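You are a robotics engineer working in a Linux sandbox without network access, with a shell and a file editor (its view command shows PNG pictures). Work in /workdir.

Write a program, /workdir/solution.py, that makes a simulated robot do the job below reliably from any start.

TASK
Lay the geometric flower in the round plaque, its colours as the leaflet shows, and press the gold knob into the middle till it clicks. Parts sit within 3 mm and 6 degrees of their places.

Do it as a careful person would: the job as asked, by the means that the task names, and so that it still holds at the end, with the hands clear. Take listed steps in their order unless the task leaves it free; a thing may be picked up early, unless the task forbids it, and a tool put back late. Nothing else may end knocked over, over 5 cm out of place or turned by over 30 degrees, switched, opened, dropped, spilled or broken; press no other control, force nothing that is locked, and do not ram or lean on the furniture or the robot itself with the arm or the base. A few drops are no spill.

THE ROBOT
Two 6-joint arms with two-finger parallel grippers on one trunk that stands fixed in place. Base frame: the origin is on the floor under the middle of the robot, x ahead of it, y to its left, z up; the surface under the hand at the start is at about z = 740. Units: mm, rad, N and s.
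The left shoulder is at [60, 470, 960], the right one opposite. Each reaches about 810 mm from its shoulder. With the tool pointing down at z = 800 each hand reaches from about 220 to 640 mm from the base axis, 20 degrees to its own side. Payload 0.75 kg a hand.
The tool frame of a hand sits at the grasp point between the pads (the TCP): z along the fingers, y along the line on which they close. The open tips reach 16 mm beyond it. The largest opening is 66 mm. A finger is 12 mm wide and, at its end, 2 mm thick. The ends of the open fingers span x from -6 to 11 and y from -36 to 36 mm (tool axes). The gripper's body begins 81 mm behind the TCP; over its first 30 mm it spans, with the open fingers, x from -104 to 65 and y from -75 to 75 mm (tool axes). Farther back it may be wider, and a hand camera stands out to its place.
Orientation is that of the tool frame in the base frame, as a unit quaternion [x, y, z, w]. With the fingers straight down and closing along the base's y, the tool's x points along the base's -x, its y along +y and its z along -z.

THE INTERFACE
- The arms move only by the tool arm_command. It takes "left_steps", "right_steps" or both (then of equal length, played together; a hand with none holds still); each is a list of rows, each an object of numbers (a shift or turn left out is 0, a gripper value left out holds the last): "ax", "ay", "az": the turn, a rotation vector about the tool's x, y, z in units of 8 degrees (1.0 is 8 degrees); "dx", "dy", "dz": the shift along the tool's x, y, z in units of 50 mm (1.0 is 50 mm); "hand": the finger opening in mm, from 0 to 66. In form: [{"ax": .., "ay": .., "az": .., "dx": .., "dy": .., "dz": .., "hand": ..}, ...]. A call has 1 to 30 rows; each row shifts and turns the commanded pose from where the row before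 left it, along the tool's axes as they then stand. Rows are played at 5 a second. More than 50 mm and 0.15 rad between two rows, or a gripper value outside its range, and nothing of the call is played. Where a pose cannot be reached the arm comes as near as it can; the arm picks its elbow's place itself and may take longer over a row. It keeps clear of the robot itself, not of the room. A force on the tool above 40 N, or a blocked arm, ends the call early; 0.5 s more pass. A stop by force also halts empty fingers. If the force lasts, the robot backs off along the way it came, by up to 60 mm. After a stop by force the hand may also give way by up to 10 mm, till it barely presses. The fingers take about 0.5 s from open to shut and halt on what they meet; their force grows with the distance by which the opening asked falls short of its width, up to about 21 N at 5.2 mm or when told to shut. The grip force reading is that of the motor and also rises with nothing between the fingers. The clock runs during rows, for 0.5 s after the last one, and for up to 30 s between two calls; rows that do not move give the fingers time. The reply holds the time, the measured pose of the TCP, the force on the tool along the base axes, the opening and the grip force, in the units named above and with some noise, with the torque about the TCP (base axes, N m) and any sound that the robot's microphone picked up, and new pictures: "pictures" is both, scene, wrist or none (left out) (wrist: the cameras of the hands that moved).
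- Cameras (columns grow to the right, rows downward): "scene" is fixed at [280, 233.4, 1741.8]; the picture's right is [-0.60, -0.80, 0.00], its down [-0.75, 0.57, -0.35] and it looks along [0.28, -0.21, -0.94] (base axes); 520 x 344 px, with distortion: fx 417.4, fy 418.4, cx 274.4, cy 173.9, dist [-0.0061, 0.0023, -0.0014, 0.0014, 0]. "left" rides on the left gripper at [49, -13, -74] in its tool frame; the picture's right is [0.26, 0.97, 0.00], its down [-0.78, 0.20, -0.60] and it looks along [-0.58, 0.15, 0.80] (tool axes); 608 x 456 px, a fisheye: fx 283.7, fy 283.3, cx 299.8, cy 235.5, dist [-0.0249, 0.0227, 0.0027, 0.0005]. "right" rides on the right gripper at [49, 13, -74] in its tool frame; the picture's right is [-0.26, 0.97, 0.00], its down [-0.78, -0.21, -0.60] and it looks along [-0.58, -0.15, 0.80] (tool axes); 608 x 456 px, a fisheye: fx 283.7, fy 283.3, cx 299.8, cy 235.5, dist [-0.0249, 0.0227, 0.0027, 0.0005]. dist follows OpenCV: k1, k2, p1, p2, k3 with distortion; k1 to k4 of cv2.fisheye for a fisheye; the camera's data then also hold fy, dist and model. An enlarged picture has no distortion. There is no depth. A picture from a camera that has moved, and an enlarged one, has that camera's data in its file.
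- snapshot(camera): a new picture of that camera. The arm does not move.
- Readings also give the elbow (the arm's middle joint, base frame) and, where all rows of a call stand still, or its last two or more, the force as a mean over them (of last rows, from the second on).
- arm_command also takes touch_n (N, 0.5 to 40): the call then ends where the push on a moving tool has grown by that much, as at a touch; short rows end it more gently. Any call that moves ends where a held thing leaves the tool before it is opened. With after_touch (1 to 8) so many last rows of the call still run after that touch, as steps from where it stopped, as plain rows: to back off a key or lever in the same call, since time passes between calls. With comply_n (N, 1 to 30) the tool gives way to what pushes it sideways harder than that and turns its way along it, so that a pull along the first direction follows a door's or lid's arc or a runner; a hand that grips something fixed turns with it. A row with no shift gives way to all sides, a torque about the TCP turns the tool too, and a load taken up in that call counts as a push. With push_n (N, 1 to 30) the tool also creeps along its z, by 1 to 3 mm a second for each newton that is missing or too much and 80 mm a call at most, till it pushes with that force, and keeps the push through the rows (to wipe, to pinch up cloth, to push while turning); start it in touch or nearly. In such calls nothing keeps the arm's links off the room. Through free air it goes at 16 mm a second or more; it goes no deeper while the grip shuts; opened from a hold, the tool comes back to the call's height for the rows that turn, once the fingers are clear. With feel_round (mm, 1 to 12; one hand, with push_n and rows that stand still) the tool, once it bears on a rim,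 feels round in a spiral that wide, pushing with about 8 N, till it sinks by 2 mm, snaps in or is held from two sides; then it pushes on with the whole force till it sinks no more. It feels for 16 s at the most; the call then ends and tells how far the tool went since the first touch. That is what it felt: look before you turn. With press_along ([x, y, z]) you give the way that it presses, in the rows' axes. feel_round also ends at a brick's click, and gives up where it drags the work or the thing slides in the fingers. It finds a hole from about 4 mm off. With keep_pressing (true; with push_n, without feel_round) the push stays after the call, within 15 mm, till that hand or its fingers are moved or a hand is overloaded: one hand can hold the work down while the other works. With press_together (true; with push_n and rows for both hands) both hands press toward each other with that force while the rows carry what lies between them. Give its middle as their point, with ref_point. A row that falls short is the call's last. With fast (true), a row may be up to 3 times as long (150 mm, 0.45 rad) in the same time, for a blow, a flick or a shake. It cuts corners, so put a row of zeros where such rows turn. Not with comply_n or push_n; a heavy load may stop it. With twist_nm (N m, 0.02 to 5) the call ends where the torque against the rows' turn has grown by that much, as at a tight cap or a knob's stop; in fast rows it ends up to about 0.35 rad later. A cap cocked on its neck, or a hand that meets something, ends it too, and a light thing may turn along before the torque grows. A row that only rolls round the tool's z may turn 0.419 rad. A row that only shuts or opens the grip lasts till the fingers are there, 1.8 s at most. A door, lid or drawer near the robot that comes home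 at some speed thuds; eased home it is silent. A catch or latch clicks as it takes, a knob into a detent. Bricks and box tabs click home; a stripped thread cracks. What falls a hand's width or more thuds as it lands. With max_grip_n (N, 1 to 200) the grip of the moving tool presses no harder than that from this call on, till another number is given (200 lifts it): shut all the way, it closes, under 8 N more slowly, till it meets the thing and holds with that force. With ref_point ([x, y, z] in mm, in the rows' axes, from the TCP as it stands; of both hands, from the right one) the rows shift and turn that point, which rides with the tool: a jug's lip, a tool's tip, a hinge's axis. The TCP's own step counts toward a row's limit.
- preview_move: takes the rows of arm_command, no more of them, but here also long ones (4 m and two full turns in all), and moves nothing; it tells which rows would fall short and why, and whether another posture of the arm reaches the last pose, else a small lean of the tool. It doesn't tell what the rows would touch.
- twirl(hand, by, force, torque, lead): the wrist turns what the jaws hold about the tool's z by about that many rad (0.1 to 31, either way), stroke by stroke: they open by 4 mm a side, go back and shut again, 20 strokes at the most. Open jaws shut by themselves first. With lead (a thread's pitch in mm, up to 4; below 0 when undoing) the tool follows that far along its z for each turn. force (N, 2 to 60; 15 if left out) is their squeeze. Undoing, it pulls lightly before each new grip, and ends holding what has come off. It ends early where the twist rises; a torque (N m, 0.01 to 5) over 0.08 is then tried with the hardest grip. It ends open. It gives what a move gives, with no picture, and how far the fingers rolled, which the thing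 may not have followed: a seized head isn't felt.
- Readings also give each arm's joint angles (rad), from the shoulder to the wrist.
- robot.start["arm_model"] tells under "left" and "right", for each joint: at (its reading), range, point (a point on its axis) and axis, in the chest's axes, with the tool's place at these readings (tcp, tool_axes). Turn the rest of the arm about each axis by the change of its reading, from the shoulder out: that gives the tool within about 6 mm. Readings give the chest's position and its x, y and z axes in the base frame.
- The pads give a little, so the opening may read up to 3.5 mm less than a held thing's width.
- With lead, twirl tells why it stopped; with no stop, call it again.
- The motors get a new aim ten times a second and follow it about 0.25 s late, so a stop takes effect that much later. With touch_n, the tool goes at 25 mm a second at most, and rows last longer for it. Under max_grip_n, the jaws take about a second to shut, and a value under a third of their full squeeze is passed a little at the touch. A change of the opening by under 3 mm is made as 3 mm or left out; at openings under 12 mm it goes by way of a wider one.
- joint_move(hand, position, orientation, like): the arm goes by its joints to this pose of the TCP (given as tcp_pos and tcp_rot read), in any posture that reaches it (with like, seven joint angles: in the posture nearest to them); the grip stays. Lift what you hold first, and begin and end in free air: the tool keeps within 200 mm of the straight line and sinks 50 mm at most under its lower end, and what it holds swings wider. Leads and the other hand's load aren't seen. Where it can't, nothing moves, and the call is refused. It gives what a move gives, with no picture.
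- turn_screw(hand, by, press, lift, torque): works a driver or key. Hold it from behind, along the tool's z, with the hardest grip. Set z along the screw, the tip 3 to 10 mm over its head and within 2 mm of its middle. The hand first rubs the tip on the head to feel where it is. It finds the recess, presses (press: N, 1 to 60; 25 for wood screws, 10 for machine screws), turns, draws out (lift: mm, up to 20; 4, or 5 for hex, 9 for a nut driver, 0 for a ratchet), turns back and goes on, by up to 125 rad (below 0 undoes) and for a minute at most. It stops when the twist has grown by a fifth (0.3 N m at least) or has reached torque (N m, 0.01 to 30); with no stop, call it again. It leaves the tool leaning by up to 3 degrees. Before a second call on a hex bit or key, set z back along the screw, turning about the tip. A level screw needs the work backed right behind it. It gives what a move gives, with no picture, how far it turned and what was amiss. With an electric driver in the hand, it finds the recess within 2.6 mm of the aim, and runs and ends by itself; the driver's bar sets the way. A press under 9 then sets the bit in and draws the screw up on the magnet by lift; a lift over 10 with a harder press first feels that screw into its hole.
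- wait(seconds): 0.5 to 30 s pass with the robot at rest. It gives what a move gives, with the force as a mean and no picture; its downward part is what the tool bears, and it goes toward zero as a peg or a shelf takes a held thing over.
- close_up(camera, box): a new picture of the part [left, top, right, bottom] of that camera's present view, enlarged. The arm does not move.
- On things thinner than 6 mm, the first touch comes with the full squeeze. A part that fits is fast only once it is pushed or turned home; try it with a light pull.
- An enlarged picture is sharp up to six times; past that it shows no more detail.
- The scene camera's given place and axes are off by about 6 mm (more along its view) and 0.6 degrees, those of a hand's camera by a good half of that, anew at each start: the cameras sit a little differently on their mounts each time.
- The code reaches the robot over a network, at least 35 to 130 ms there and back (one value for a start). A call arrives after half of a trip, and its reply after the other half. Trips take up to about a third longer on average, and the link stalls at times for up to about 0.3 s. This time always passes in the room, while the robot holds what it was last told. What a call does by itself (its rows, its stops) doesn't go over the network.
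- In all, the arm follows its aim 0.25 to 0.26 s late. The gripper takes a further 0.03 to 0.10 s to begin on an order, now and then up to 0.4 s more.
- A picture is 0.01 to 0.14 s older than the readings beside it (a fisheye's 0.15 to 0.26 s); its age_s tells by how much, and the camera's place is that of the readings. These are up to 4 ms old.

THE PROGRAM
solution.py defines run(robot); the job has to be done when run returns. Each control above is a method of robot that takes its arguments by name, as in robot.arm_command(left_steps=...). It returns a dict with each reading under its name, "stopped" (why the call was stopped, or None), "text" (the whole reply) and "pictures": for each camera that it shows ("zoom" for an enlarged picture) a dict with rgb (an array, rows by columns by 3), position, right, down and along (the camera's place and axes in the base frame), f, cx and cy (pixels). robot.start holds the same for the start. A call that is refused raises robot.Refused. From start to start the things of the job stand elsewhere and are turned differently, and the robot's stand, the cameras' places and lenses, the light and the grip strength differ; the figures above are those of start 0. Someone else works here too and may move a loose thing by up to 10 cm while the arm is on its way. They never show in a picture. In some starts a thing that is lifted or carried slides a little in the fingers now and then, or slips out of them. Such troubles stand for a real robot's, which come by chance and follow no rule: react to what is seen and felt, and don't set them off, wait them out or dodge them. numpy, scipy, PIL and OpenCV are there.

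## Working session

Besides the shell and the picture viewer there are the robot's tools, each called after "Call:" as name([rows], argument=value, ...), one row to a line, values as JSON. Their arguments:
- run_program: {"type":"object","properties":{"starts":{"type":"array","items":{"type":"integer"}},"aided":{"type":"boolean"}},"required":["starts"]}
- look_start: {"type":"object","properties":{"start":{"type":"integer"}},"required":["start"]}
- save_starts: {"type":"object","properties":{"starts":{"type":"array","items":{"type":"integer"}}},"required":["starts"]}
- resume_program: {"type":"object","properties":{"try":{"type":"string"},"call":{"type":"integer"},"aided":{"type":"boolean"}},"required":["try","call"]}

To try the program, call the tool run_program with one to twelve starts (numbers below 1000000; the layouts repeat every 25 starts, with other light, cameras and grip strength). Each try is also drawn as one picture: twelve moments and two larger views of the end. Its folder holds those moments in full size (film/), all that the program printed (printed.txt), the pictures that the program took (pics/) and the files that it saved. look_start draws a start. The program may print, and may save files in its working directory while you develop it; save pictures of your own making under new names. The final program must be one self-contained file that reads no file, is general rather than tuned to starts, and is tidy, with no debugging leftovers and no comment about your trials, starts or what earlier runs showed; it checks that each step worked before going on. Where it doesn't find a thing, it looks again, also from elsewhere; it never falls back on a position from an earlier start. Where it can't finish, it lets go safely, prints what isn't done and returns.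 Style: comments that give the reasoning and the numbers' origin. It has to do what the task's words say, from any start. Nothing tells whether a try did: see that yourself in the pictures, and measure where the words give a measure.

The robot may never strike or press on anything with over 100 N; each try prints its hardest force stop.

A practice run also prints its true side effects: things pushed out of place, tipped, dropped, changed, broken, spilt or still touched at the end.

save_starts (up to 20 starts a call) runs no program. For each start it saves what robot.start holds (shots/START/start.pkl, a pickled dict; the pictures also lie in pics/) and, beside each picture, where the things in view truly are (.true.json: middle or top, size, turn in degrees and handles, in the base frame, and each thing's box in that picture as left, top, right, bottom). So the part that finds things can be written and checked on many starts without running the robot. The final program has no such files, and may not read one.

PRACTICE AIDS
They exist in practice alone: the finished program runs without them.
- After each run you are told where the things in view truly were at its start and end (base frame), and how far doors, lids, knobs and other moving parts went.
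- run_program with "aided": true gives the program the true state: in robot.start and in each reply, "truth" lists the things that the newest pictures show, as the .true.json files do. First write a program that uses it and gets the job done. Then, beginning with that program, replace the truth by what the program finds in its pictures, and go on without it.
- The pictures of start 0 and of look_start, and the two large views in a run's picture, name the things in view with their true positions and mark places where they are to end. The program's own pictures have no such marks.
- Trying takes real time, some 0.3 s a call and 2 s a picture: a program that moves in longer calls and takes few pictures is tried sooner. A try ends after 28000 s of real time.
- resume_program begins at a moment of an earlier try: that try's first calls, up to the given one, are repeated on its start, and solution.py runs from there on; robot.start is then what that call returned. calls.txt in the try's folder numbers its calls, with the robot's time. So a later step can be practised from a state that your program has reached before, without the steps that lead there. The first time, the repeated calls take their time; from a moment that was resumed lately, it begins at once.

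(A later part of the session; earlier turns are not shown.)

```bash
cd /workdir/runs; for r in 020_start4 020_start8 020_start10; do echo == $r; sed -n '/PLAN gold/,/BACK/p' $r/notes.txt | grep -E "gold|TROUB|TEXT|press|dome|level|PUT|width" | cut -c1-135 | head -40; done
```

```text
== 020_start4
428 PLAN gold knob pocket 12 direct True lengthwise False [3.14, 0.42] cost 0.7 opening 44.0
432 find gold knob [636.4, 100.7, 743.5] [0.0, 0.0, -8.6] 0.6
432 find gold knob [636.5, 100.6, 743.4] [0.0, 0.0, -13.2] 0.65
432 find gold knob [636.4, 100.8, 743.5] [0.0, 0.0, 1.8] 0.62
432 find gold knob [636.5, 100.6, 743.4] [0.0, 0.0, -2.1] 0.65
435 width 26.6
449 level [0.1, -0.7, -2.9] [0.0, 0.3, 0.1] [4.1, -5.5, 0.2]
460 level [-1.4, -0.6, -3.4] [-0.1, 0.2, -0.1] [4.1, -4.7, 0.2]
472 level [-1.1, -0.5, -3.2] [0.0, 0.2, -0.2] [5.0, -6.0, -1.5]
472 PUT DOWN [355.0, 245.0, 740.0]
481 find gold knob [354.5, 247.2, 740.0] [0.2, -0.8, 91.7] 1.0
481 PLAN gold knob pocket 12 direct True lengthwise False [0.0, 0.0] cost 0.0 opening 43.9
484 find gold knob [353.2, 252.6, 736.2] [6.5, -14.8, 86.6] 0.71
484 find gold knob [352.5, 254.6, 734.2] [7.5, -18.1, 85.9] 0.63
484 find gold knob [353.2, 252.6, 736.9] [12.1, 13.0, -25.0] 0.71
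484 find gold knob [355.1, 248.8, 739.0] [5.2, 3.6, -28.0] 0.65
487 width 26.4
499 level [-0.1, 0.7, -3.2] [0.1, 0.0, 0.2] [-5.0, 7.1, 11.4]
511 level [0.9, -0.3, -0.6] [0.1, -0.3, 0.4] [-5.4, 7.7, 14.9]
524 level [2.2, -0.2, -0.6] [0.0, -0.5, 0.2] [-3.9, 8.4, 15.6]
524 PUT DOWN [355.0, 245.0, 740.0]
533 find gold knob [354.5, 247.1, 739.5] [1.1, 1.3, -81.1] 1.0
533 PLAN gold knob pocket 12 direct True lengthwise False [0.0, 0.0] cost 0.0 opening 43.9
536 find gold knob [356.7, 242.2, 737.0] [10.0, -14.1, -96.7] 0.83
536 find gold knob [355.8, 243.5, 737.9] [7.8, -11.1, -100.8] 0.98
539 width 26.6
551 level [-0.6, 0.2, -5.2] [0.1, 0.2, -0.1] [-4.2, 6.4, 7.6]
556 seated gold knob [-0.7, -1.0, 0.6] 1.0 0.2 aside 1.6
556 TROUBLE a gold knob does not lie in its pocket
567 find gold knob [362.0, -13.3, 753.5] [7.2, 15.4, -11.7] 0.67
567 find gold knob [361.6, -13.0, 754.2] [8.5, 17.1, -10.2] 0.69
567 find gold knob [362.6, -14.1, 755.0] [0.0, 0.0, -16.2] 0.63
567 find gold knob [361.5, -12.9, 754.3] [12.1, 15.4, 0.3] 0.69
567 PLAN gold knob pocket 12 direct True lengthwise False [0.0, 0.28] cost 2.6 opening 37.0
570 find gold knob [359.1, -10.8, 761.1] [12.1, 19.4, -6.4] 0.83
570 find gold knob [357.1, -11.2, 760.2] [14.5, 21.3, 7.4] 0.9
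573 width 26.4
585 level [1.2, 0.9, -4.8] [0.4, -0.1, 0.4] [2.4, -5.4, 0.3]
590 seated gold knob [-0.4, 0.9, 0.4] 0.5 0.57 aside 1.3
596 dome [-1.6, -0.2, -0.3] [-5.6, 6.9, 2.7]
== 020_start8
457 PLAN gold knob pocket 12 direct True lengthwise False [0.0, 0.21] cost 0.1 opening 44.0
460 find gold knob [683.1, 303.9, 744.4] [0.3, 3.5, 18.0] 1.0
463 TEXT ['stops so far: 1, the hardest at 40 N'] ['stopped', 'text', 'time_s', 'chest position', 'chest axes', 'stops so far', 'stoppe
463 TROUBLE stopped in row 1 (left hand): the force on the tool passed its limit at 40 N (the readings are from after the stop); the co
464 TEXT ['stops so far: 1, the hardest at 40 N'] ['stopped', 'text', 'time_s', 'chest position', 'chest axes', 'stops so far', 'pictur
465 TEXT ['stops so far: 1, the hardest at 40 N'] ['stopped', 'text', 'time_s', 'chest position', 'chest axes', 'stops so far', 'pictur
466 TEXT ['stops so far: 1, the hardest at 40 N'] ['stopped', 'text', 'time_s', 'chest position', 'chest axes', 'stops so far', 'pictur
467 TEXT ['stops so far: 1, the hardest at 40 N'] ['stopped', 'text', 'time_s', 'chest position', 'chest axes', 'stops so far', 'pictur
474 TEXT ['stops so far: 1, the hardest at 40 N'] ['stopped', 'text', 'time_s', 'chest position', 'chest axes', 'stops so far', 'pictur
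475 TEXT ['stops so far: 1, the hardest at 40 N'] ['stopped', 'text', 'time_s', 'chest position', 'chest axes', 'stops so far', 'pictur
476 find gold knob [697.4, 304.0, 741.2] [-0.7, -7.7, 19.3] 0.63
476 find gold knob [697.5, 304.1, 740.8] [1.9, -6.3, 8.5] 0.65
476 find gold knob [696.5, 303.6, 741.2] [0.0, -0.0, 5.7] 0.54
476 find gold knob [696.7, 304.7, 741.2] [5.1, -1.8, 9.7] 0.65
476 PLAN gold knob pocket 12 direct True lengthwise False [3.14, 0.35] cost 0.4 opening 44.0
477 TEXT ['stops so far: 1, the hardest at 40 N'] ['stopped', 'text', 'time_s', 'chest position', 'chest axes', 'stops so far', 'pictur
478 TEXT ['stops so far: 1, the hardest at 40 N'] ['stopped', 'text', 'time_s', 'chest position', 'chest axes', 'stops so far', 'pictur
479 TEXT ['stops so far: 1, the hardest at 40 N'] ['stopped', 'text', 'time_s', 'chest position', 'chest axes', 'stops so far', 'pictur
480 find gold knob [696.9, 302.2, 740.4] [0.0, 0.0, -0.9] 0.58
480 find gold knob [696.9, 302.2, 740.3] [0.0, -0.0, 7.9] 0.6
480 find gold knob [696.8, 302.4, 740.5] [-0.0, 0.0, -4.4] 0.62
480 find gold knob [697.4, 302.7, 740.0] [3.9, 0.0, -12.9] 0.67
481 TEXT ['stops so far: 1, the hardest at 40 N'] ['stopped', 'text', 'time_s', 'chest position', 'chest axes', 'stops so far', 'pictur
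482 TEXT ['stops so far: 1, the hardest at 40 N'] ['stopped', 'text', 'time_s', 'chest position', 'chest axes', 'stops so far', 'pictur
483 TEXT ['stops so far: 1, the hardest at 40 N'] ['stopped', 'text', 'time_s', 'chest position', 'chest axes', 'stops so far', 'pictur
483 width 26.2
484 TEXT ['stops so far: 1, the hardest at 40 N'] ['stopped', 'text', 'time_s', 'chest position', 'chest axes', 'stops so far', 'pictur
485 TEXT ['stops so far: 1, the hardest at 40 N'] ['stopped', 'text', 'time_s', 'chest position', 'chest axes', 'stops so far', 'pictur
488 TEXT ['stops so far: 1, the hardest at 40 N'] ['stopped', 'text', 'time_s', 'chest position', 'chest axes', 'stops so far', 'pictur
491 TEXT ['stops so far: 1, the hardest at 40 N'] ['stopped', 'text', 'time_s', 'chest position', 'chest axes', 'stops so far', 'pictur
492 TEXT ['stops so far: 1, the hardest at 40 N'] ['stopped', 'text', 'time_s', 'chest position', 'chest axes', 'stops so far', 'pictur
493 TEXT ['stops so far: 1, the hardest at 40 N'] ['stopped', 'text', 'time_s', 'chest position', 'chest axes', 'stops so far', 'pictur
494 TEXT ['stops so far: 1, the hardest at 40 N'] ['stopped', 'text', 'time_s', 'chest position', 'chest axes', 'stops so far', 'pictur
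495 TEXT ['stops so far: 1, the hardest at 40 N'] ['stopped', 'text', 'time_s', 'chest position', 'chest axes', 'stops so far', 'pictur
496 TEXT ['stops so far: 1, the hardest at 40 N'] ['stopped', 'text', 'time_s', 'chest position', 'chest axes', 'stops so far', 'pictur
496 level [-0.9, 0.3, -6.1] [-0.5, 0.1, -0.4] [5.5, -7.7, -2.5]
497 TEXT ['stops so far: 1, the hardest at 40 N'] ['stopped', 'text', 'time_s', 'chest position', 'chest axes', 'stops so far', 'pictur
498 TEXT ['stops so far: 1, the hardest at 40 N'] ['stopped', 'text', 'time_s', 'chest position', 'chest axes', 'stops so far', 'pictur
499 TEXT ['stops so far: 1, the hardest at 40 N'] ['stopped', 'text', 'time_s', 'chest position', 'chest axes', 'stops so far', 'pictur
500 TEXT ['stops so far: 1, the hardest at 40 N'] ['stopped', 'text', 'time_s', 'chest position', 'chest axes', 'stops so far', 'pictur
== 020_start10
436 PLAN gold knob pocket 12 direct True lengthwise False [3.14, 0.07] cost 0.0 opening 44.0
440 find gold knob [639.3, 317.2, 743.5] [-0.8, -8.4, 8.8] 0.81
440 find gold knob [638.8, 317.1, 742.5] [-0.0, -0.0, 11.4] 0.67
440 find gold knob [638.7, 317.1, 742.6] [0.0, -0.0, 0.2] 0.69
440 find gold knob [638.7, 317.1, 742.6] [0.0, -0.0, -0.4] 0.67
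444 width 26.4
460 level [-0.2, 0.3, -4.5] [0.2, 0.4, 0.0] [5.0, -8.3, -0.3]
465 seated gold knob [-0.2, 1.1, 0.5] -3.6 0.34 aside 1.5
465 TROUBLE a gold knob does not lie in its pocket
476 find gold knob [361.8, 18.3, 757.0] [-2.4, 0.3, -7.0] 0.69
476 find gold knob [361.7, 18.9, 755.2] [4.6, 6.7, 11.8] 0.6
476 find gold knob [361.9, 18.7, 756.8] [-0.0, 0.0, 15.5] 0.58
476 find gold knob [362.3, 18.7, 756.1] [-0.0, 0.0, -15.6] 0.6
476 find gold knob [408.2, 35.8, 749.1] [-16.5, -9.2, 12.9] 0.58
476 PLAN gold knob pocket 12 direct True lengthwise False [0.0, -0.28] cost 1.1 opening 36.9
479 find gold knob [362.5, 20.1, 756.2] [6.4, 14.7, -9.4] 0.71
479 find gold knob [362.5, 20.1, 756.2] [6.4, 14.7, -9.3] 0.73
479 find gold knob [362.5, 20.1, 756.2] [12.0, 10.9, 14.9] 0.73
479 find gold knob [362.5, 20.1, 756.2] [12.0, 10.8, 14.9] 0.73
483 width 26.7
515 TEXT ['left hand out of reach, approached as far as the arm can: row 2 (row 2: joint 2 at its end (1 is at the shoulder); short by 
515 TROUBLE a hand fell short of its way
515 PUT DOWN [405.0, 270.0, 740.0]
536 find gold knob [405.7, 269.6, 738.8] [-1.5, -6.3, 9.5] 0.96
536 PLAN gold knob pocket 12 direct True lengthwise False [0.0, 0.0] cost 0.0 opening 43.9
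539 find gold knob [409.6, 271.5, 736.0] [2.9, -17.4, 12.1] 0.73
539 find gold knob [406.7, 270.2, 735.5] [0.0, -0.0, 12.2] 0.4
539 find gold knob [406.7, 270.6, 738.1] [9.8, -5.5, -37.8] 0.83
539 find gold knob [412.0, 271.9, 734.0] [16.7, -13.4, -33.7] 0.46
542 width 26.5
577 level [1.0, -0.1, -4.9] [-0.3, -0.1, 0.1] [-2.5, 4.0, 7.8]
582 seated gold knob [0.0, 0.0, 0.0] 0.0 0.0 aside 0.0
582 TROUBLE a gold knob does not lie in its pocket
593 find gold knob [371.7, 2.7, 765.2] [13.5, 4.4, 14.0] 0.52
593 find gold knob [370.8, 3.2, 766.8] [14.5, 3.2, 22.3] 0.54
593 find gold knob [370.9, 2.8, 769.1] [0.0, -0.0, 16.7] 0.46
593 find gold knob [371.4, 2.4, 767.9] [-0.0, -0.0, 44.0] 0.48
593 find gold knob [362.2, -32.6, 747.3] [0.0, 0.0, -68.0] 0.38
593 find gold knob [362.7, -32.7, 745.2] [6.0, 2.0, -63.2] 0.52
593 TROUBLE a gold knob is not where it was seen
```

```bash
cd /workdir/dev; wc -l src/*; cat src/10_geom.py src/20_shapes.py src/40_parts.py
```

```text
  113 src/10_geom.py
   46 src/20_shapes.py
  131 src/30_plaque.py
  187 src/40_parts.py
  267 src/50_arm.py
   87 src/55_calib.py
   77 src/60_scene.py
   45 src/62_leaflet.py
  119 src/65_grasp.py
  163 src/70_job.py
  127 src/75_slide.py
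  224 src/80_lay.py
   90 src/90_run.py
 1676 total
import math
import re

import cv2
import numpy as np
from scipy.optimize import least_squares
from scipy.spatial.transform import Rotation

EX, EY, EZ = np.eye(3)


def unit(v):
    return v / np.linalg.norm(v, axis=-1, keepdims=True)


def turn(vector):
    """Rotation matrix of a rotation vector."""
    return cv2.Rodrigues(np.array(vector, float))[0]


def turn_vector(matrix):
    return Rotation.from_matrix(matrix).as_rotvec()


def wrap(angle, period=2 * math.pi):
    return (angle + period / 2) % period - period / 2


def heading(v):
    return math.atan2(v[1], v[0])


def level(angle):
    """Horizontal unit vector with this heading."""
    return np.array([math.cos(angle), math.sin(angle), 0.0])


class Pose:
    """A rigid transform: a @ b chains two, a(points) moves points."""

    def __init__(self, R=np.eye(3), p=(0, 0, 0)):
        self.R, self.p = np.array(R, float), np.array(p, float)

    @staticmethod
    def flat(x, y, z, yaw=0.0):
        return Pose(turn(EZ * yaw), (x, y, z))

    def __matmul__(self, other):
        return Pose(self.R @ other.R, self.R @ other.p + self.p)

    def __call__(self, points):
        return np.asarray(points, float) @ self.R.T + self.p

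    def inv(self):
        return Pose(self.R.T, -self.R.T @ self.p)

    def shifted(self, by):
        return Pose(self.R, self.p + by)

    @property
    def yaw(self):
        return heading(self.R[:, 0])

    @property
    def tilt(self):
        return math.acos(np.clip(self.R[2, 2], -1, 1))


class Picture:
    """A picture with its lens model; pose maps camera axes (right, down, along) to the base."""

    def __init__(self, data, white=None):
        self.rgb, self.white = data["rgb"], white
        u, _, vt = np.linalg.svd(np.array([data["right"], data["down"], data["along"]], float).T)
        self.pose = Pose(u @ vt, data["position"])
        self.focal = np.array([data["f"], data.get("fy", data["f"])], float)
        self.middle = np.array([data["cx"], data["cy"]], float)
        self.fisheye = data.get("model") == "fisheye"
        self.dist = np.array(data.get("dist", np.zeros(5)), float)

    def pixels(self, points):
        """Pixels of points given in the camera's frame."""
        xy, z, k = points[..., :2], points[..., 2:], self.dist
        if self.fisheye:
            r = np.linalg.norm(xy, axis=-1, keepdims=True) + 1e-9
            t = np.arctan2(r, z)
            s = t * t
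            xy = xy / r * t * (1 + s * (k[0] + s * (k[1] + s * (k[2] + s * k[3]))))
        else:
            xy = xy / np.maximum(z, 1e-3)
            if k.any():
                s = (xy * xy).sum(-1, keepdims=True)
                skew = np.array([k[3], k[2]])
                xy = xy * (1 + s * (k[0] + s * (k[1] + s * k[4])) + 2 * (xy @ skew)[..., None]) + s * skew
        return xy * self.focal + self.middle

    def sample(self, image, points):
        """Values of the image where a 2-d array of camera-frame points appears; 0 outside."""
        uv = np.clip(self.pixels(points), -9, 9999).astype(np.float32)
        return cv2.remap(image, uv[..., 0], uv[..., 1], cv2.INTER_LINEAR)


class TopView:
    """A picture redrawn on the xy plane of a frame that is given in the camera's frame."""

    def __init__(self, picture, frame, xs, ys, pitch):
        self.corner, self.pitch = np.array([xs[0], ys[0]], float), pitch
        x, y = np.meshgrid(np.arange(xs[0], xs[1], pitch), np.arange(ys[0], ys[1], pitch))
        self.xy = np.stack([x, y], -1)
        self.rgb = picture.sample(picture.rgb, frame(np.stack([x, y, 0 * x], -1))).astype(np.float32)

    def place(self, column, row):
        return self.corner + self.pitch * np.array([column, row])
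def mirrored(half):
    """Anticlockwise outline from its upper half, which starts and ends on the x axis."""
    half = np.array(half, float)
    return np.vstack([half, half[-2:0:-1] * [1, -1]])


def regular(radius, corners, phase=0.0):
    a = phase + np.arange(corners) * 2 * math.pi / corners
    return radius * np.c_[np.cos(a), np.sin(a)]


def edge_normals(outline):
    along = unit(np.roll(outline, -1, 0) - outline)
    return np.c_[along[:, 1], -along[:, 0]]


def grown(outline, by):
    """The outline with each edge moved outward."""
    n = edge_normals(outline)
    before = np.roll(n, 1, 0)
    return outline + by * (n + before) / (1 + (n * before).sum(1, keepdims=True))


def lifted(xy, z=0.0):
    return np.c_[xy, np.full(len(xy), z)]


def along_edge(a, b, pitch, margin):
    """Points on a line, kept off its ends, where corners blur the edge."""
    length = np.linalg.norm(b - a)
    count = max(1, int((length - 2 * margin) / pitch) + 1)
    s = np.linspace(margin, length - margin, count) if count > 1 else np.array([length / 2])
    return a + s[:, None] * (b - a) / length


PLAQUE_RADIUS, PLAQUE_HEIGHT, POCKET_DEPTH = 124.0, 22.0, 6.0
TABLE_Z = 740.0
PLAQUE_Z = TABLE_Z + PLAQUE_HEIGHT
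SLIM_POCKET = mirrored([(28.64, 0), (19.18, 8.45), (8.02, 13.01), (-8.02, 13.01), (-19.18, 8.45), (-28.64, 0)])
WIDE_POCKET = mirrored([(20.45, 0), (15.31, 11.26), (7.1, 18.44), (-7.1, 18.44), (-36.83, 0)])
KNOB_HOLE = regular(14.89, 12, math.pi / 12)
SLIM_RING, WIDE_RING = 51.52, 95.2
SIXTH = math.pi / 3
POCKETS = ([(SLIM_POCKET, Pose.flat(*level(k * SIXTH) * SLIM_RING, k * SIXTH)) for k in range(6)]
           + [(WIDE_POCKET, Pose.flat(*level((k + .5) * SIXTH) * WIDE_RING, (k + .5) * SIXTH)) for k in range(6)]
           + [(KNOB_HOLE, Pose())])
BEVEL = 0.25


class Kind:
    """A sort of part: an upright prism with its origin in the middle of its bottom, between its flats."""

    def __init__(self, name, colour, outline, height, turns):
        self.name, self.colour, self.outline, self.height = name, colour, outline, height
        self.top = lifted(grown(outline, -BEVEL), height)
        self.turns = turns  # it looks the same after a turn by 2 pi / turns
        self.round = turns > 2
        self.width = np.ptp(outline[:, 1])
        self.normals = edge_normals(outline)

    def silhouette(self, eye):
        """Corners of its outline as seen from a point, both in its own frame."""
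        facing = ((eye[:2] - self.outline) * self.normals).sum(1) > 0
        corners = []
        for k, (bottom, top) in enumerate(zip(lifted(self.outline), self.top)):
            corners.append(bottom if facing[k - 1] else top)
            if facing[k] != facing[k - 1]:
                corners.append(bottom if facing[k] else top)
        return np.array(corners)


# A petal is half a millimetre smaller all round than its pocket.
SLIM, WIDE = grown(SLIM_POCKET, -0.5), grown(WIDE_POCKET, -0.5)
YELLOW = Kind("yellow petal", "yellow", SLIM, 16.6, 2)
TEAL = Kind("teal petal", "teal", SLIM, 16.6, 2)
BLUE = Kind("blue petal", "blue", WIDE, 16.6, 1)
GREEN = Kind("green petal", "green", WIDE, 16.6, 1)
KNOB = Kind("gold knob", "yellow", regular(14.0, 32, math.pi / 32), 16.6, 32)
KINDS = (YELLOW, TEAL, BLUE, GREEN, KNOB)
for _kind in KINDS:
    _kind.sunk = Kind(_kind.name, _kind.colour, _kind.outline, _kind.height - POCKET_DEPTH, _kind.turns)


def colour_margin(rgb, white, colour):
    """How far each pixel lies inside a part's range of colour (below 0: outside).

    Ratios of channels don't change with shade. The bounds run between the parts and the nearest
    other things: wood and olive tiles for yellow, the grey-blue table, the pale green tiles.
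    """
    r, g, b = np.moveaxis(np.log(rgb / white + 0.04), -1, 0)
    red, blue = r - g, b - g
    bounds = {"yellow": (-blue - 0.75, 3 * red),
              "teal": (-red - 0.38, 2 * (0.22 - blue), 3 * (blue + 0.17)),
              "blue": (-red - 0.3, 1.5 * (blue - 0.25)),
              "green": (2 * (-red - 0.06), 2 * (-blue - 0.12), -g - 0.3)}[colour]
    return np.minimum.reduce(bounds).astype(np.float32)


def colour_contrast(rgb, colour):
    """A measure that drops where one passes from such a part to anything around it."""
    weights = {"yellow": (1, 0, -1), "teal": (-1, 1, 0), "blue": (-1, 0, 1), "green": (-1.9, 1.6, -0.2)}[colour]
    return np.log(rgb + 5) @ np.float32(weights)


def near(expected, frame, spreads):
    """Prior for solve_pose: a pose is near the expected one, within these spreads of shift and turn
    along the axes of a frame. Edge points count as good to 0.3 mm, as their errors go together."""
    jac = 0.3 / np.array(spreads, float)[:, None] * np.kron(np.eye(2), frame.T)

    def rows(pose):
        return jac, jac @ np.r_[expected.p - pose.p, turn_vector(expected.R @ pose.R.T)]
    return rows


def fit_part(picture, kind, pose, reaches, prior):
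    """Pose of a part in the camera's frame from its silhouette, and the share of it that agrees."""
    rgb = picture.rgb.astype(np.float32)
    grain = np.linalg.norm(pose.p) / picture.focal[0]
    pitch, pad = max(0.1, grain / 3), 8
    for reach in reaches:
        eye = pose.inv().p
        corners = kind.silhouette(eye)
        edge = [(p, unit(b - a)) for a, b in zip(corners, np.roll(corners, -1, 0)) for p in along_edge(a, b, 1.5, 1.0)]
        points, tangents = np.array(edge).transpose(1, 0, 2)
        outward = unit(np.cross(tangents, eye - points))
        count = math.ceil(max(reach, 1.5 * grain) / pitch) + pad
        steps = pitch * np.arange(-count, count + 1)
        strip = picture.sample(rgb, pose(points[:, None] + outward[:, None] * steps[:, None]))
        # The mean over a millimetre of edge on each side takes out most of the grain.
        for shift in (-0.5, 0.5):
            strip += picture.sample(rgb, pose((points + shift * tangents)[:, None] + outward[:, None] * steps[:, None]))
        strip = cv2.GaussianBlur(strip / 3, (9, 1), 1.3)
        contrast = colour_contrast(strip, kind.colour)
        inner, outer = slice(pad - 3, -pad - 3), slice(pad + 3, -pad + 3)
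        drop = contrast[:, inner] - contrast[:, outer]
        # A logarithm moves a blurred edge to its dark side; the plain change of colour does not.
        change = np.linalg.norm(strip[:, inner] - strip[:, outer], axis=2)
        if kind.round and reach < 3:
            # Its sides mirror their surroundings, so the colour fades a millimetre short of the edge.
            drop = np.maximum(drop, 0.2)
        own = colour_margin(strip[:, :-2 * pad], picture.white, kind.colour) + (0.55 if kind.round else 0.3)
        response = np.maximum(drop, 0) * change ** (1 if reach < 3 else 0.3) * np.clip(own / 0.3, 0, 1) ** 2
        offset, _, k = peak_offsets(response, steps[pad:-pad])
        rows = np.arange(len(k))
        good = (own[rows, k] > 0) & (drop[rows, k] > 0.17) & (change[rows, k] > 3) & (strip[rows, k + 2 * pad - 1].sum(1) > 0)
        if good.sum() < 12:
            return pose, 0.0
        seen = picture.pixels(pose(points + outward * offset[:, None]))
        pose, miss = solve_pose(picture, pose, points, tangents, seen, good * 1.0, 0.15 + 0.5 * max(reach, grain), prior)
    return pose, float((good & (abs(miss) < max(0.3, 0.7 * grain))).mean())


def match_part(view, mask, kind, eye):
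    """Best place for a part's silhouette on a mask of its colour: score (1 is a full match), xy, yaw."""
    best = (-9,)
    size = int(110 / view.pitch) | 1
    for yaw in np.arange(0, 2 * math.pi / kind.turns, 0.2):
        part = Pose.flat(0, 0, -kind.height / 2, yaw)
        corners = part(kind.silhouette(part.inv()(eye)))
        flat = eye[:2] + (corners[:, :2] - eye[:2]) * eye[2] / (eye[2] - corners[:, 2:])
        drawn = np.zeros((size, size), np.uint8)
        flat -= 0.7 * view.pitch * unit(flat)  # a polygon is drawn with its edge's pixels
        cv2.fillConvexPoly(drawn, np.int32(16 * (flat / view.pitch + size // 2)), 1, 8, 4)
        rim = cv2.dilate(drawn, np.ones((7, 7), np.uint8)) - drawn
        weights = (drawn / drawn.sum() - 0.7 * rim / rim.sum()).astype(np.float32)
        scores = cv2.matchTemplate(np.pad(mask, size // 2), weights, cv2.TM_CCORR)
        _, score, _, place = cv2.minMaxLoc(scores)
        if score > best[0]:
            best = score, place, yaw, drawn
    return best


def spot_parts(picture, colour, xs, ys, support, pitch=1.2):
    """Rough base poses of the parts of one colour in an area: a list of (kind, pose, score)."""
    z = support + 9
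    view = TopView(picture, picture.pose.inv() @ Pose.flat(0, 0, z), xs, ys, pitch)
    mask = (colour_margin(cv2.GaussianBlur(view.rgb, (0, 0), 0.7), picture.white, colour) > 0).astype(np.uint8)
    mask = cv2.morphologyEx(cv2.morphologyEx(mask, cv2.MORPH_CLOSE, np.ones((3, 3))), cv2.MORPH_OPEN, np.ones((3, 3)))
    count, labels, boxes, middles = cv2.connectedComponentsWithStats(mask)
    found = []
    for k in range(1, count):
        left, top, width, height, _ = boxes[k]
        blob = np.pad(labels[top:top + height, left:left + width] == k, 8).astype(np.float32)
        eye = picture.pose.p - np.r_[view.place(*middles[k]), z]
        # Parts that touch in the picture make one blob: take them off it one by one.
        while 350 < blob.sum() * pitch ** 2 < 9000:
            (score, (column, row), yaw, drawn), kind = max(
                ((match_part(view, blob, kind, eye), kind) for kind in KINDS if kind.colour == colour), key=lambda m: m[0][0])
            if score < 0.45:
                break
            found.append((kind, Pose.flat(*view.place(left - 8 + column, top - 8 + row), z - kind.height / 2, yaw), score))
            half = len(drawn) // 2
            cover = np.zeros(np.add(blob.shape, 2 * half), np.uint8)
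            cover[row:row + len(drawn), column:column + len(drawn)] = cv2.dilate(drawn, np.ones((5, 5), np.uint8))
            blob *= 1 - cover[half:-half, half:-half]
    return found


FREE = 1e3


def fit_plainly(picture, kind, pose, likely, possible):
    """Fit under the likely prior, unless the wider one agrees clearly better: a silhouette tells tilt only to 3 degrees."""
    fits = [fit_part(picture, kind, pose, (3, 2.5, 1.5, 1, 0.7, 0.5), prior) for prior in (likely, possible)]
    note('   fits', [(f1((fits[0][0].inv() @ p).p), f1(eul(fits[0][0].inv() @ p)), f2(s)) for p, s in fits][1], f2(fits[0][1]))
    return fits[fits[1][1] > fits[0][1] + 0.07]


def measure_part(picture, kind, rough):
    """A loose part's base pose from a rough one, and the share of its silhouette that agrees.

    It is first held level, which keeps the fit on its track, and then let tilt as over a board's edge.
    """
    to_camera = picture.pose.inv()
    pose = to_camera @ rough
    spin = 0.1 if kind.round else FREE
    pose, _ = fit_part(picture, kind, pose, (7, 5, 3), near(pose, to_camera.R, (FREE, FREE, 0.4, 0.01, 0.01, spin)))
    flat = Pose(to_camera.R @ turn(EZ * (picture.pose @ pose).yaw), pose.p)
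    pose, share = fit_plainly(picture, kind, pose, *(near(flat, to_camera.R, (FREE, FREE, 6, tilt, tilt, spin)) for tilt in (0.002, 0.2)))
    return picture.pose @ pose, share


def measure_held(picture, kind, expected):
    """A held part's pose in the tool's frame, and the share of its silhouette that agrees.

    The pads centre it and keep it upright between them; it can still slide and pitch.
    """
    tool = picture.pose.inv() @ picture.tool
    start = tool @ expected
    spin = 0.1 if kind.round else 0.05
    pose, _ = fit_part(picture, kind, start, (6, 4, 3), near(start, tool.R, (FREE, 0.3, 1, 0.002, 0.005, 0.005)))
    pose, share = fit_plainly(picture, kind, pose, *(near(start, tool.R, (FREE, 1.5, 6, 0.002, pitch, spin)) for pitch in (0.004, 0.1)))
    return tool.inv() @ pose, share
```

```bash
cd /workdir/dev; cat src/70_job.py src/80_lay.py
```

```text
CARRY_Z = PLAQUE_Z + 38
CLOSE_VIEW = [170, 70, 430, 330]
NO_FORCE = np.zeros(3)


def raised(pose, z):
    """A tool pose moved straight up or down so that its fingertips are at this height."""
    return pose.shifted(EZ * (z - pose(FINGERTIP)[2]))


def apart(a, b):
    return np.linalg.norm(a[:2] - b[:2])


def same_turn(kind, pose, yaw):
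    """The same part, with its frame turned by its symmetry to lie nearest to this yaw."""
    off = wrap(yaw - pose.yaw)
    return pose @ Pose.flat(0, 0, 0, off if kind.round else off - wrap(off, 2 * math.pi / kind.turns))


def lies_in(picture, kind, place):
    """Whether the picture shows this kind of part lying level in the pocket with this pose.

    A part in its pocket is within 0.5 mm and 1.5 degrees; the limits leave room for the fit's own error.
    """
    to_camera = picture.pose.inv()
    start = to_camera @ place
    # From afar, a blurred edge passes for a change of distance; that is taken out again along the view.
    loose = 0.7 * (np.linalg.norm(start.p) / 150) ** 2
    prior = near(start, to_camera.R, (FREE, FREE, loose, 0.002, 0.002, 0.1 if kind.round else FREE))
    pose, share = fit_part(picture, kind.sunk, start, (4, 3, 2, 1.2, 0.7, 0.5), prior)
    off, view = start.inv() @ pose, start.inv().p
    aside = np.linalg.norm(off.p - view * off.p[2] / view[2])
    note('seated', kind.name, f1(off.p), f1(eul(off)[2]), f2(share), 'aside', f1(aside))
    keep('seated', pic=picture, name=kind.name, place=place)
    return share > (0.35 if kind.round else 0.55) and aside < 2.5 and (kind.round or abs(off.yaw) < 0.06)


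class Table:
    """The arms, the cameras, and what is known of the things on the table."""

    def __init__(self, robot):
        self.link = Link(robot)
        self.arms = self.left, self.right = Arm(self.link, "left"), Arm(self.link, "right")
        self.scene = SceneCamera(self.link)
        self.parked = {}  # arm: which of its parking poses it is in
        self.plaque = self.home = self.goal = None  # where the plaque is, was found, and is worked on
        self.pattern = []  # the kind of part that belongs in each pocket
        self.hands = {}  # kind: the arm that lays it
        self.seated, self.clicks_before_knob = set(), math.inf
        self.loose, self.wood = [], np.zeros((0, 2))
        self.missed = []  # places where a part was looked for in vain
        self.draws, self.drawn, self.stale = 0, 0, True

    @property
    def clicked(self):
        """Whether a click was heard since the knob came to its hole."""
        return self.link.clicks > self.clicks_before_knob

    def pocket(self, index):
        return self.plaque @ POCKETS[index][1]

    def open_pockets(self, kind):
        return [k for k, wanted in enumerate(self.pattern) if wanted is kind and k not in self.seated]

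    def lift(self, arm):
        if arm.pose(FINGERTIP)[2] < CARRY_Z - 4:
            arm.steer(raised(arm.pose, CARRY_Z), step=12)

    def let_go(self, arm):
        """Take the load off the arm, so that it doesn't spring aside, open a little, and rise."""
        if arm.pose(FINGERTIP)[2] < CARRY_Z - 4:
            arm.steer(arm.pose, force=NO_FORCE)
        if arm.width > 5:
            arm.set_grip(min(66, arm.width + 7))
        arm.load = None
        self.lift(arm)

    def park(self, arm, choice=0):
        if self.parked.get(arm) == choice:
            return
        self.lift(arm)
        home = parking_poses(arm, self.scene.whole.pose.p)[choice]
        # Never lower than the start on the way: beside the table there may be furniture.
        arm.play(arm.route(arm.aim, home.shifted(EZ * max(0, arm.aim.p[2] - home.p[2])), 45) + [home], grip=66, rest=2)
        self.parked[arm] = choice

    def unpark(self, arm):
        if self.parked.pop(arm, None) is not None:
            point = np.array([380, 0.6 * arm.shoulder[1], 940])
            arm.move(Pose(tool_axes(arm.bearing(point)), point), step=45, rest=2)

    def use(self, arm):
        """Clear the way for this arm."""
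        self.park(self.right if arm is self.left else self.left)
        self.unpark(arm)
        return arm

    def travel(self, arm, pose, grip=None):
        """Over everything on the table to a point above this pose."""
        self.lift(arm)
        arm.steer(raised(pose, max(pose(FINGERTIP)[2], CARRY_Z)), step=35, grip=grip)

    def lookouts(self, arms):
        """Pictures from high above the table by the hands' cameras, for what the scene camera misses."""
        for arm in arms:
            for x, y in ((340, 110), (430, 330), (330, 290)):
                self.use(arm).move(arm.reaching(np.array([x, y * np.sign(arm.shoulder[1]), 950]), 0.0), grip=66, rest=3)
                yield arm.look()

    def survey(self):
        """Fold the arms away and find the plaque and the parts."""
        for choice in range(4):
            for arm in self.arms:
                self.park(arm, choice)
            found = self.scene.plaque(self.plaque.yaw if self.plaque else 0.0, self.seated)
            if found:
                break
        else:
            raise Trouble("the plaque is not in sight")
        self.plaque, picture = found
        self.seated = {k for k in self.seated
                       if lies_in(picture, self.pattern[k], self.pocket(k)) or self.clicked and self.pattern[k] is KNOB}
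        self.wood, self.loose = self.scene.wood(self.plaque), []
        self.add_loose(self.scene.parts())
        self.stale = False

    def add_loose(self, parts):
        for kind, pose in parts:
            if (all(apart(pose.p, self.pocket(k).p) > 12 for k in self.seated)
                    and all(apart(pose.p, other.p) > 24 for _, other in self.loose)):
                self.loose.append((kind, pose))

    def support(self, point):
        """Height of what a loose part lies on, to within 6 mm."""
        return PLAQUE_Z - 2 if apart(point, self.plaque.p) < PLAQUE_RADIUS else TABLE_Z + 5

    def find(self, picture, kind, rough, reach):
        """The pose of a part within reach of a rough one, as a hand's camera sees it."""
        xs, ys = (rough.p[k] + np.array([-reach - 40, reach + 40]) for k in (0, 1))
        spotted = [pose for other, pose, _ in spot_parts(picture, kind.colour, xs, ys, self.support(rough.p)) if other is kind]
        best, most = None, 0.6 if kind.round else 0.72
        for pose in [rough] + sorted(spotted, key=lambda pose: apart(pose.p, rough.p)):
            # A fit that began far off may stop half way; a second one from there ends it.
            for _ in range(2):
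                if most < 0.87 and apart(pose.p, rough.p) < reach:
                    pose, share = measure_part(picture, kind, pose)
                    note('find', kind.name, f1(pose.p), f1(eul(pose)), f2(share))
                    if share > most and all(apart(pose.p, self.pocket(k).p) > 12 for k in self.seated):
                        best, most = pose, share
        keep('find', pic=picture, name=kind.name, rough=rough, best=best, share=most)
        if best is None:
            self.missed.append(rough.p)
            raise Trouble(f"a {kind.name} is not where it was seen")
        return best

    def see_plaque(self, picture):
        plaque = see_plaque(picture, self.plaque, (0, 25), self.seated)
        if plaque is None:
            keep('noplaque', pic=picture, plaque=self.plaque, seated=list(self.seated))
            raise Trouble("the plaque is not where it was seen")
        self.plaque = flattened(plaque)
        return plaque
def pick(table, arm, kind, pose, grasp):
    """Take a part and lift it; the arm's load then tells how it sits, as far as the approach does."""
    table.travel(arm, pose @ grasp.approach, 66)
    arm.steer((pose @ grasp.approach).shifted(EZ * 22), step=12)
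    seen = same_turn(kind, table.find(arm.look(), kind, pose, 15), pose.yaw)
    target = seen @ grasp.approach
    if abs(wrap(seen.yaw - pose.yaw)) > 0.25:
        raise Trouble(f"a {kind.name} has been turned")
    if not arm.reaches(target, 0.015):
        # Only a changed tilt can cause this, and the tilt is the least certain part of the pose.
        target = Pose(pose.R, seen.p) @ grasp.approach
    arm.steer(target.shifted(EZ * 14), grip=grasp.opening)
    arm.steer(target, step=5)
    note('pick err', f1(arm.pose.p - target.p))
    if np.linalg.norm(arm.pose.p - target.p) > 1.8:
        arm.steer(target, force=NO_FORCE)
        note('pick err', f1(arm.pose.p - target.p))
    if arm.pose.p[2] > target.p[2] + 3.5:
        raise Trouble(f"a finger came down on something beside a {kind.name}")
    middle = arm.pose.inv()(seen([0, 0, TIP_HEIGHT]))
    arm.set_grip(0)
    note('width', arm.width)
    if not kind.width - 5 < arm.width < (60 if grasp.lengthwise else kind.width + 3):
        raise Trouble(f"the fingers did not close on a {kind.name}")
    R = grasp.hold.R.T
    arm.load = Load(kind, Pose(R, (middle * [1, grasp.lengthwise, 1]) - R @ EZ * TIP_HEIGHT), seen)
    table.lift(arm)


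class Load:
    """A part in a hand: its pose in the tool's frame, and where it lay."""

    def __init__(self, kind, pose, origin):
        self.kind, self.pose, self.origin = kind, pose, origin


def is_holding(arm):
    return arm.load is not None and arm.width > arm.load.kind.width - 5


def see_load(arm):
    """Measure anew how the part sits: it may have slid."""
    load = arm.load
    if not is_holding(arm):
        raise Trouble(f"a {load.kind.name} slipped out of the fingers")
    picture = arm.look(CLOSE_VIEW)
    pose, share = measure_held(picture, load.kind, load.pose)
    note('held', f1(pose.p), f1((load.pose.inv() @ pose).p), f1(eul(load.pose.inv() @ pose)), f2(share))
    keep('held', pic=picture, name=load.kind.name, expected=load.pose, held=pose, share=share)
    if share > 0.5:
        load.pose = pose


def insert(table, arm, seat):
    """Bring the held part to the floor of its pocket. Returns whether it went in."""
    def tool(*stage):
        return plaque @ seat.pose(*stage) @ arm.load.pose.inv()

    def part():
        return (plaque @ seat.place).inv() @ arm.pose @ arm.load.pose

    def point():
        return part()([seat.nose * seat.length, 0, 0]) - [seat.nose * seat.length, 0, 0]

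    def hover(height, slack):
        for _ in range(4):
            note('hover', f1(point()), f1(eul(part())))
            if apart(arm.pose.p, tool(1, 1, -height).p) < slack:
                return True
            arm.steer(tool(1, 1, -height))
        return apart(arm.pose.p, tool(1, 1, -height).p) < slack + 0.7

    plaque = table.plaque
    table.travel(arm, tool(1, 1, -20))
    see_load(arm)
    plaque = table.see_plaque(arm.look())
    if not hover(18, 4):
        return False
    arm.steer(tool(1, 1, -4))
    see_load(arm)
    plaque = table.see_plaque(arm.look())
    if not hover(4, 1.3):
        return False
    ahead = (plaque @ seat.place).R[:, 0] * seat.nose
    arm.steer(tool(1, 1, min(3.5, seat.tilt * seat.length)), force=NO_FORCE, step=3)
    note('dip  ', f1(point()), f1(eul(part())), f1(arm.force))
    if point()[2] > -1.2:
        arm.steer(tool(1, 1, 3), force=-1.5 * EZ)
        note('dip  ', f1(point()), f1(eul(part())), f1(arm.force))
    arm.steer(tool(1, 0, 4), force=2.5 * ahead - 1.5 * EZ, step=2)
    note('ahead', f1(point()), f1(eul(part())), f1(arm.force))
    for down in (3, 6):
        arm.steer(tool(0.75, 0, 5), tool(0.5, 0, POCKET_DEPTH), force=2.5 * ahead - down * EZ, step=2)
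        note('half ', f1(point()), f1(part().p), f1(eul(part())), f1(arm.force))
        if apart(point(), NO_FORCE) > 3.5:
            return False
        if part().p[2] < -3:
            break
    arm.steer(tool(0.25, 0, POCKET_DEPTH), tool(0, 0, POCKET_DEPTH), force=ahead - 5 * EZ)
    note('level', f1(part().p), f1(eul(part())), f1(arm.force))
    return part().p[2] < -3.5


SPINS = sorted(np.arange(-6, 7) * 0.5, key=abs)


def free_spots(table, arm):
    """Bare places on the table near an arm: first those well off the plaque, which may have been moved."""
    spots = [np.array([x, y * np.sign(arm.shoulder[1]), TABLE_Z]) for x in range(280, 420, 25) for y in range(170, 440, 25)]
    spots = [spot for spot in spots
             if apart(spot, table.plaque.p) > PLAQUE_RADIUS + 60 and apart(spot, arm.shoulder) > 310
             and np.linalg.norm(table.wood - spot[:2], axis=1).min(initial=99) > 40
             and all(apart(spot, pose.p) > 75 for _, pose in table.loose)]
    return sorted(spots, key=lambda spot: (apart(spot, table.plaque.p) < PLAQUE_RADIUS + 130, apart(spot, arm.pose.p)))


def put_down(table, arm):
    """Lay the held part where the arm can take it with an upright hand, or else where it lay."""
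    load, arm.load = arm.load, None
    yaw = (arm.pose @ load.pose).yaw - arm.bearing(arm.pose.p)
    places = (Pose.flat(*spot, yaw + spin + arm.bearing(spot)) for spot in free_spots(table, arm) for spin in SPINS)
    hold = load.pose.inv()
    place = next((p for p in places if arm.reaches(p @ hold, 0.1) and body_is_clear(p @ hold, TABLE_Z + 20)), load.origin)
    note('PUT DOWN', f1(place.p))
    table.travel(arm, place @ hold)
    arm.steer((place @ hold).shifted(EZ * 8))
    arm.steer(place @ hold, force=-2 * EZ, step=4)
    table.let_go(arm)
    table.loose.append((load.kind, place))


def check_seat(table, arm, kind, seat):
    """Look at a laid part slantwise and across its length, as that shows an end left on the rim."""
    place = table.plaque @ seat.place
    yaws = sorted((place.yaw - math.pi / 2, place.yaw + math.pi / 2), key=lambda yaw: abs(wrap(yaw - arm.bearing(place.p))))
    table.travel(arm, arm.tips_at(place.p - 45 * level(yaws[0]) + EZ * (CARRY_Z - PLAQUE_Z), yaws[0], 0.03), 66)
    picture = arm.look()
    if not lies_in(picture, kind, table.see_plaque(picture) @ seat.place):
        raise Trouble(f"a {kind.name} does not lie in its pocket")


def choose_part(table, kind):
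    """Take a loose part off the list: one that lies on the plaque first, else the nearest to its arm."""
    def misses(pose):
        return sum(apart(pose.p, place) < 20 for place in table.missed)

    def candidates():
        return [pose for other, pose in table.loose if other is kind]

    if all(misses(pose) > 1 for pose in candidates()):
        for picture in table.lookouts(table.arms):
            spotted = spot_parts(picture, kind.colour, (215, 730), picture.pose.p[1] + np.array([-260, 260]), TABLE_Z + 5)
            table.add_loose((other, pose) for other, pose, _ in spotted)
            if any(misses(pose) <= 1 for pose in candidates()):
                break
    if not candidates():
        raise Trouble(f"no loose {kind.name} is in sight")
    arm = table.hands[kind]
    rough = min(candidates(), key=lambda pose: (misses(pose), table.support(pose.p) < TABLE_Z + 10, apart(pose.p, arm.shoulder)))
    table.loose = [(other, pose) for other, pose in table.loose if pose is not rough]
    if rough.p[1] * np.sign(arm.shoulder[1]) < -170:
        arm = table.left if arm is table.right else table.right
    return arm, rough


def lay(table, kind):
    """Bring one loose part of a kind into one of its pockets, or else to a place where it can be held better."""
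    arm, rough = choose_part(table, kind)
    pockets = sorted(table.open_pockets(kind), key=lambda k: -apart(table.pocket(k).p, arm.shoulder))
    table.travel(table.use(arm), arm.reaching(rough.p + EZ * 70, None, 0.03), 66)
    pose = table.find(arm.look(), kind, rough, 40)
    others = table.loose + [(table.pattern[k].sunk, table.pocket(k)) for k in table.seated]
    plans = []
    # The far pockets leave least choice of grasp, so they get the near parts, which leave most.
    for rank, index in enumerate(pockets):
        seats = all_seats(kind, index)
        grasp, direct, cost = choose_grasp(arm, kind, pose, others, table.plaque, seats)
        covered = any(apart(other.p, table.pocket(index).p) < 35 for _, other in table.loose)
        plans.append((cost + 0.5 * rank + 9 * covered, grasp, direct, seats))
    cost, grasp, direct, seats = min(plans, key=lambda plan: plan[0])
    if grasp is None:
        table.missed.append(rough.p)
        raise Trouble(f"a {kind.name} lies out of reach")
    note('PLAN', kind.name, 'pocket', seats[0].index, 'direct', direct, 'lengthwise', grasp.lengthwise, f2(grasp.key), 'cost', f1(cost), 'opening', f1(grasp.opening))
    pick(table, arm, kind, pose, grasp)
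    seat = best_seat(arm, table.plaque, seats, grasp.hold) if direct else None
    if kind is KNOB:
        table.clicks_before_knob = table.link.clicks
    if not (seat and any(insert(table, arm, seat) for _ in range(3))):
        put_down(table, arm)
        return
    table.let_go(arm)
    if not (kind is KNOB and table.clicked):
        check_seat(table, arm, kind, seat)
    table.seated.add(seat.index)


KNOB_TOP = 21.0 - POCKET_DEPTH


def press_knob(table):
    """Press on the seated knob with closed fingertips, harder and harder, till it clicks. True if it has."""
    if table.clicked:
        return True
    arm = table.use(min(table.arms, key=lambda arm: (arm in table.parked, apart(table.plaque.p, arm.shoulder))))
    table.travel(arm, arm.tips_at(table.plaque.p + EZ * 50, None, 0.1), 66)
    dome = arm.tips_at(table.see_plaque(arm.look())(EZ * KNOB_TOP), None, 0.1)
    arm.steer(dome.shifted(EZ * 12), grip=0)
    for _ in range(3):
        arm.steer(dome.shifted(EZ * 5))
        if apart(arm.pose.p, dome.p) < 1.5:
            break
    arm.steer(dome, force=-3 * EZ, step=3)
    note('dome', f1(arm.pose.p - dome.p), f1(arm.force))
    touch = arm.pose
    # The robot stops by itself at 40 N. Fingers that sink by 8 mm have slid off the dome.
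    for force in range(8, 44, 5):
        arm.steer(touch, force=-force * EZ)
        note('press', force, f1(arm.pose.p - dome.p), f1(arm.force), table.link.clicks)
        if table.clicked or arm.pose.p[2] < touch.p[2] - 8:
            break
    table.let_go(arm)
    table.stale = True
    return table.clicked
```

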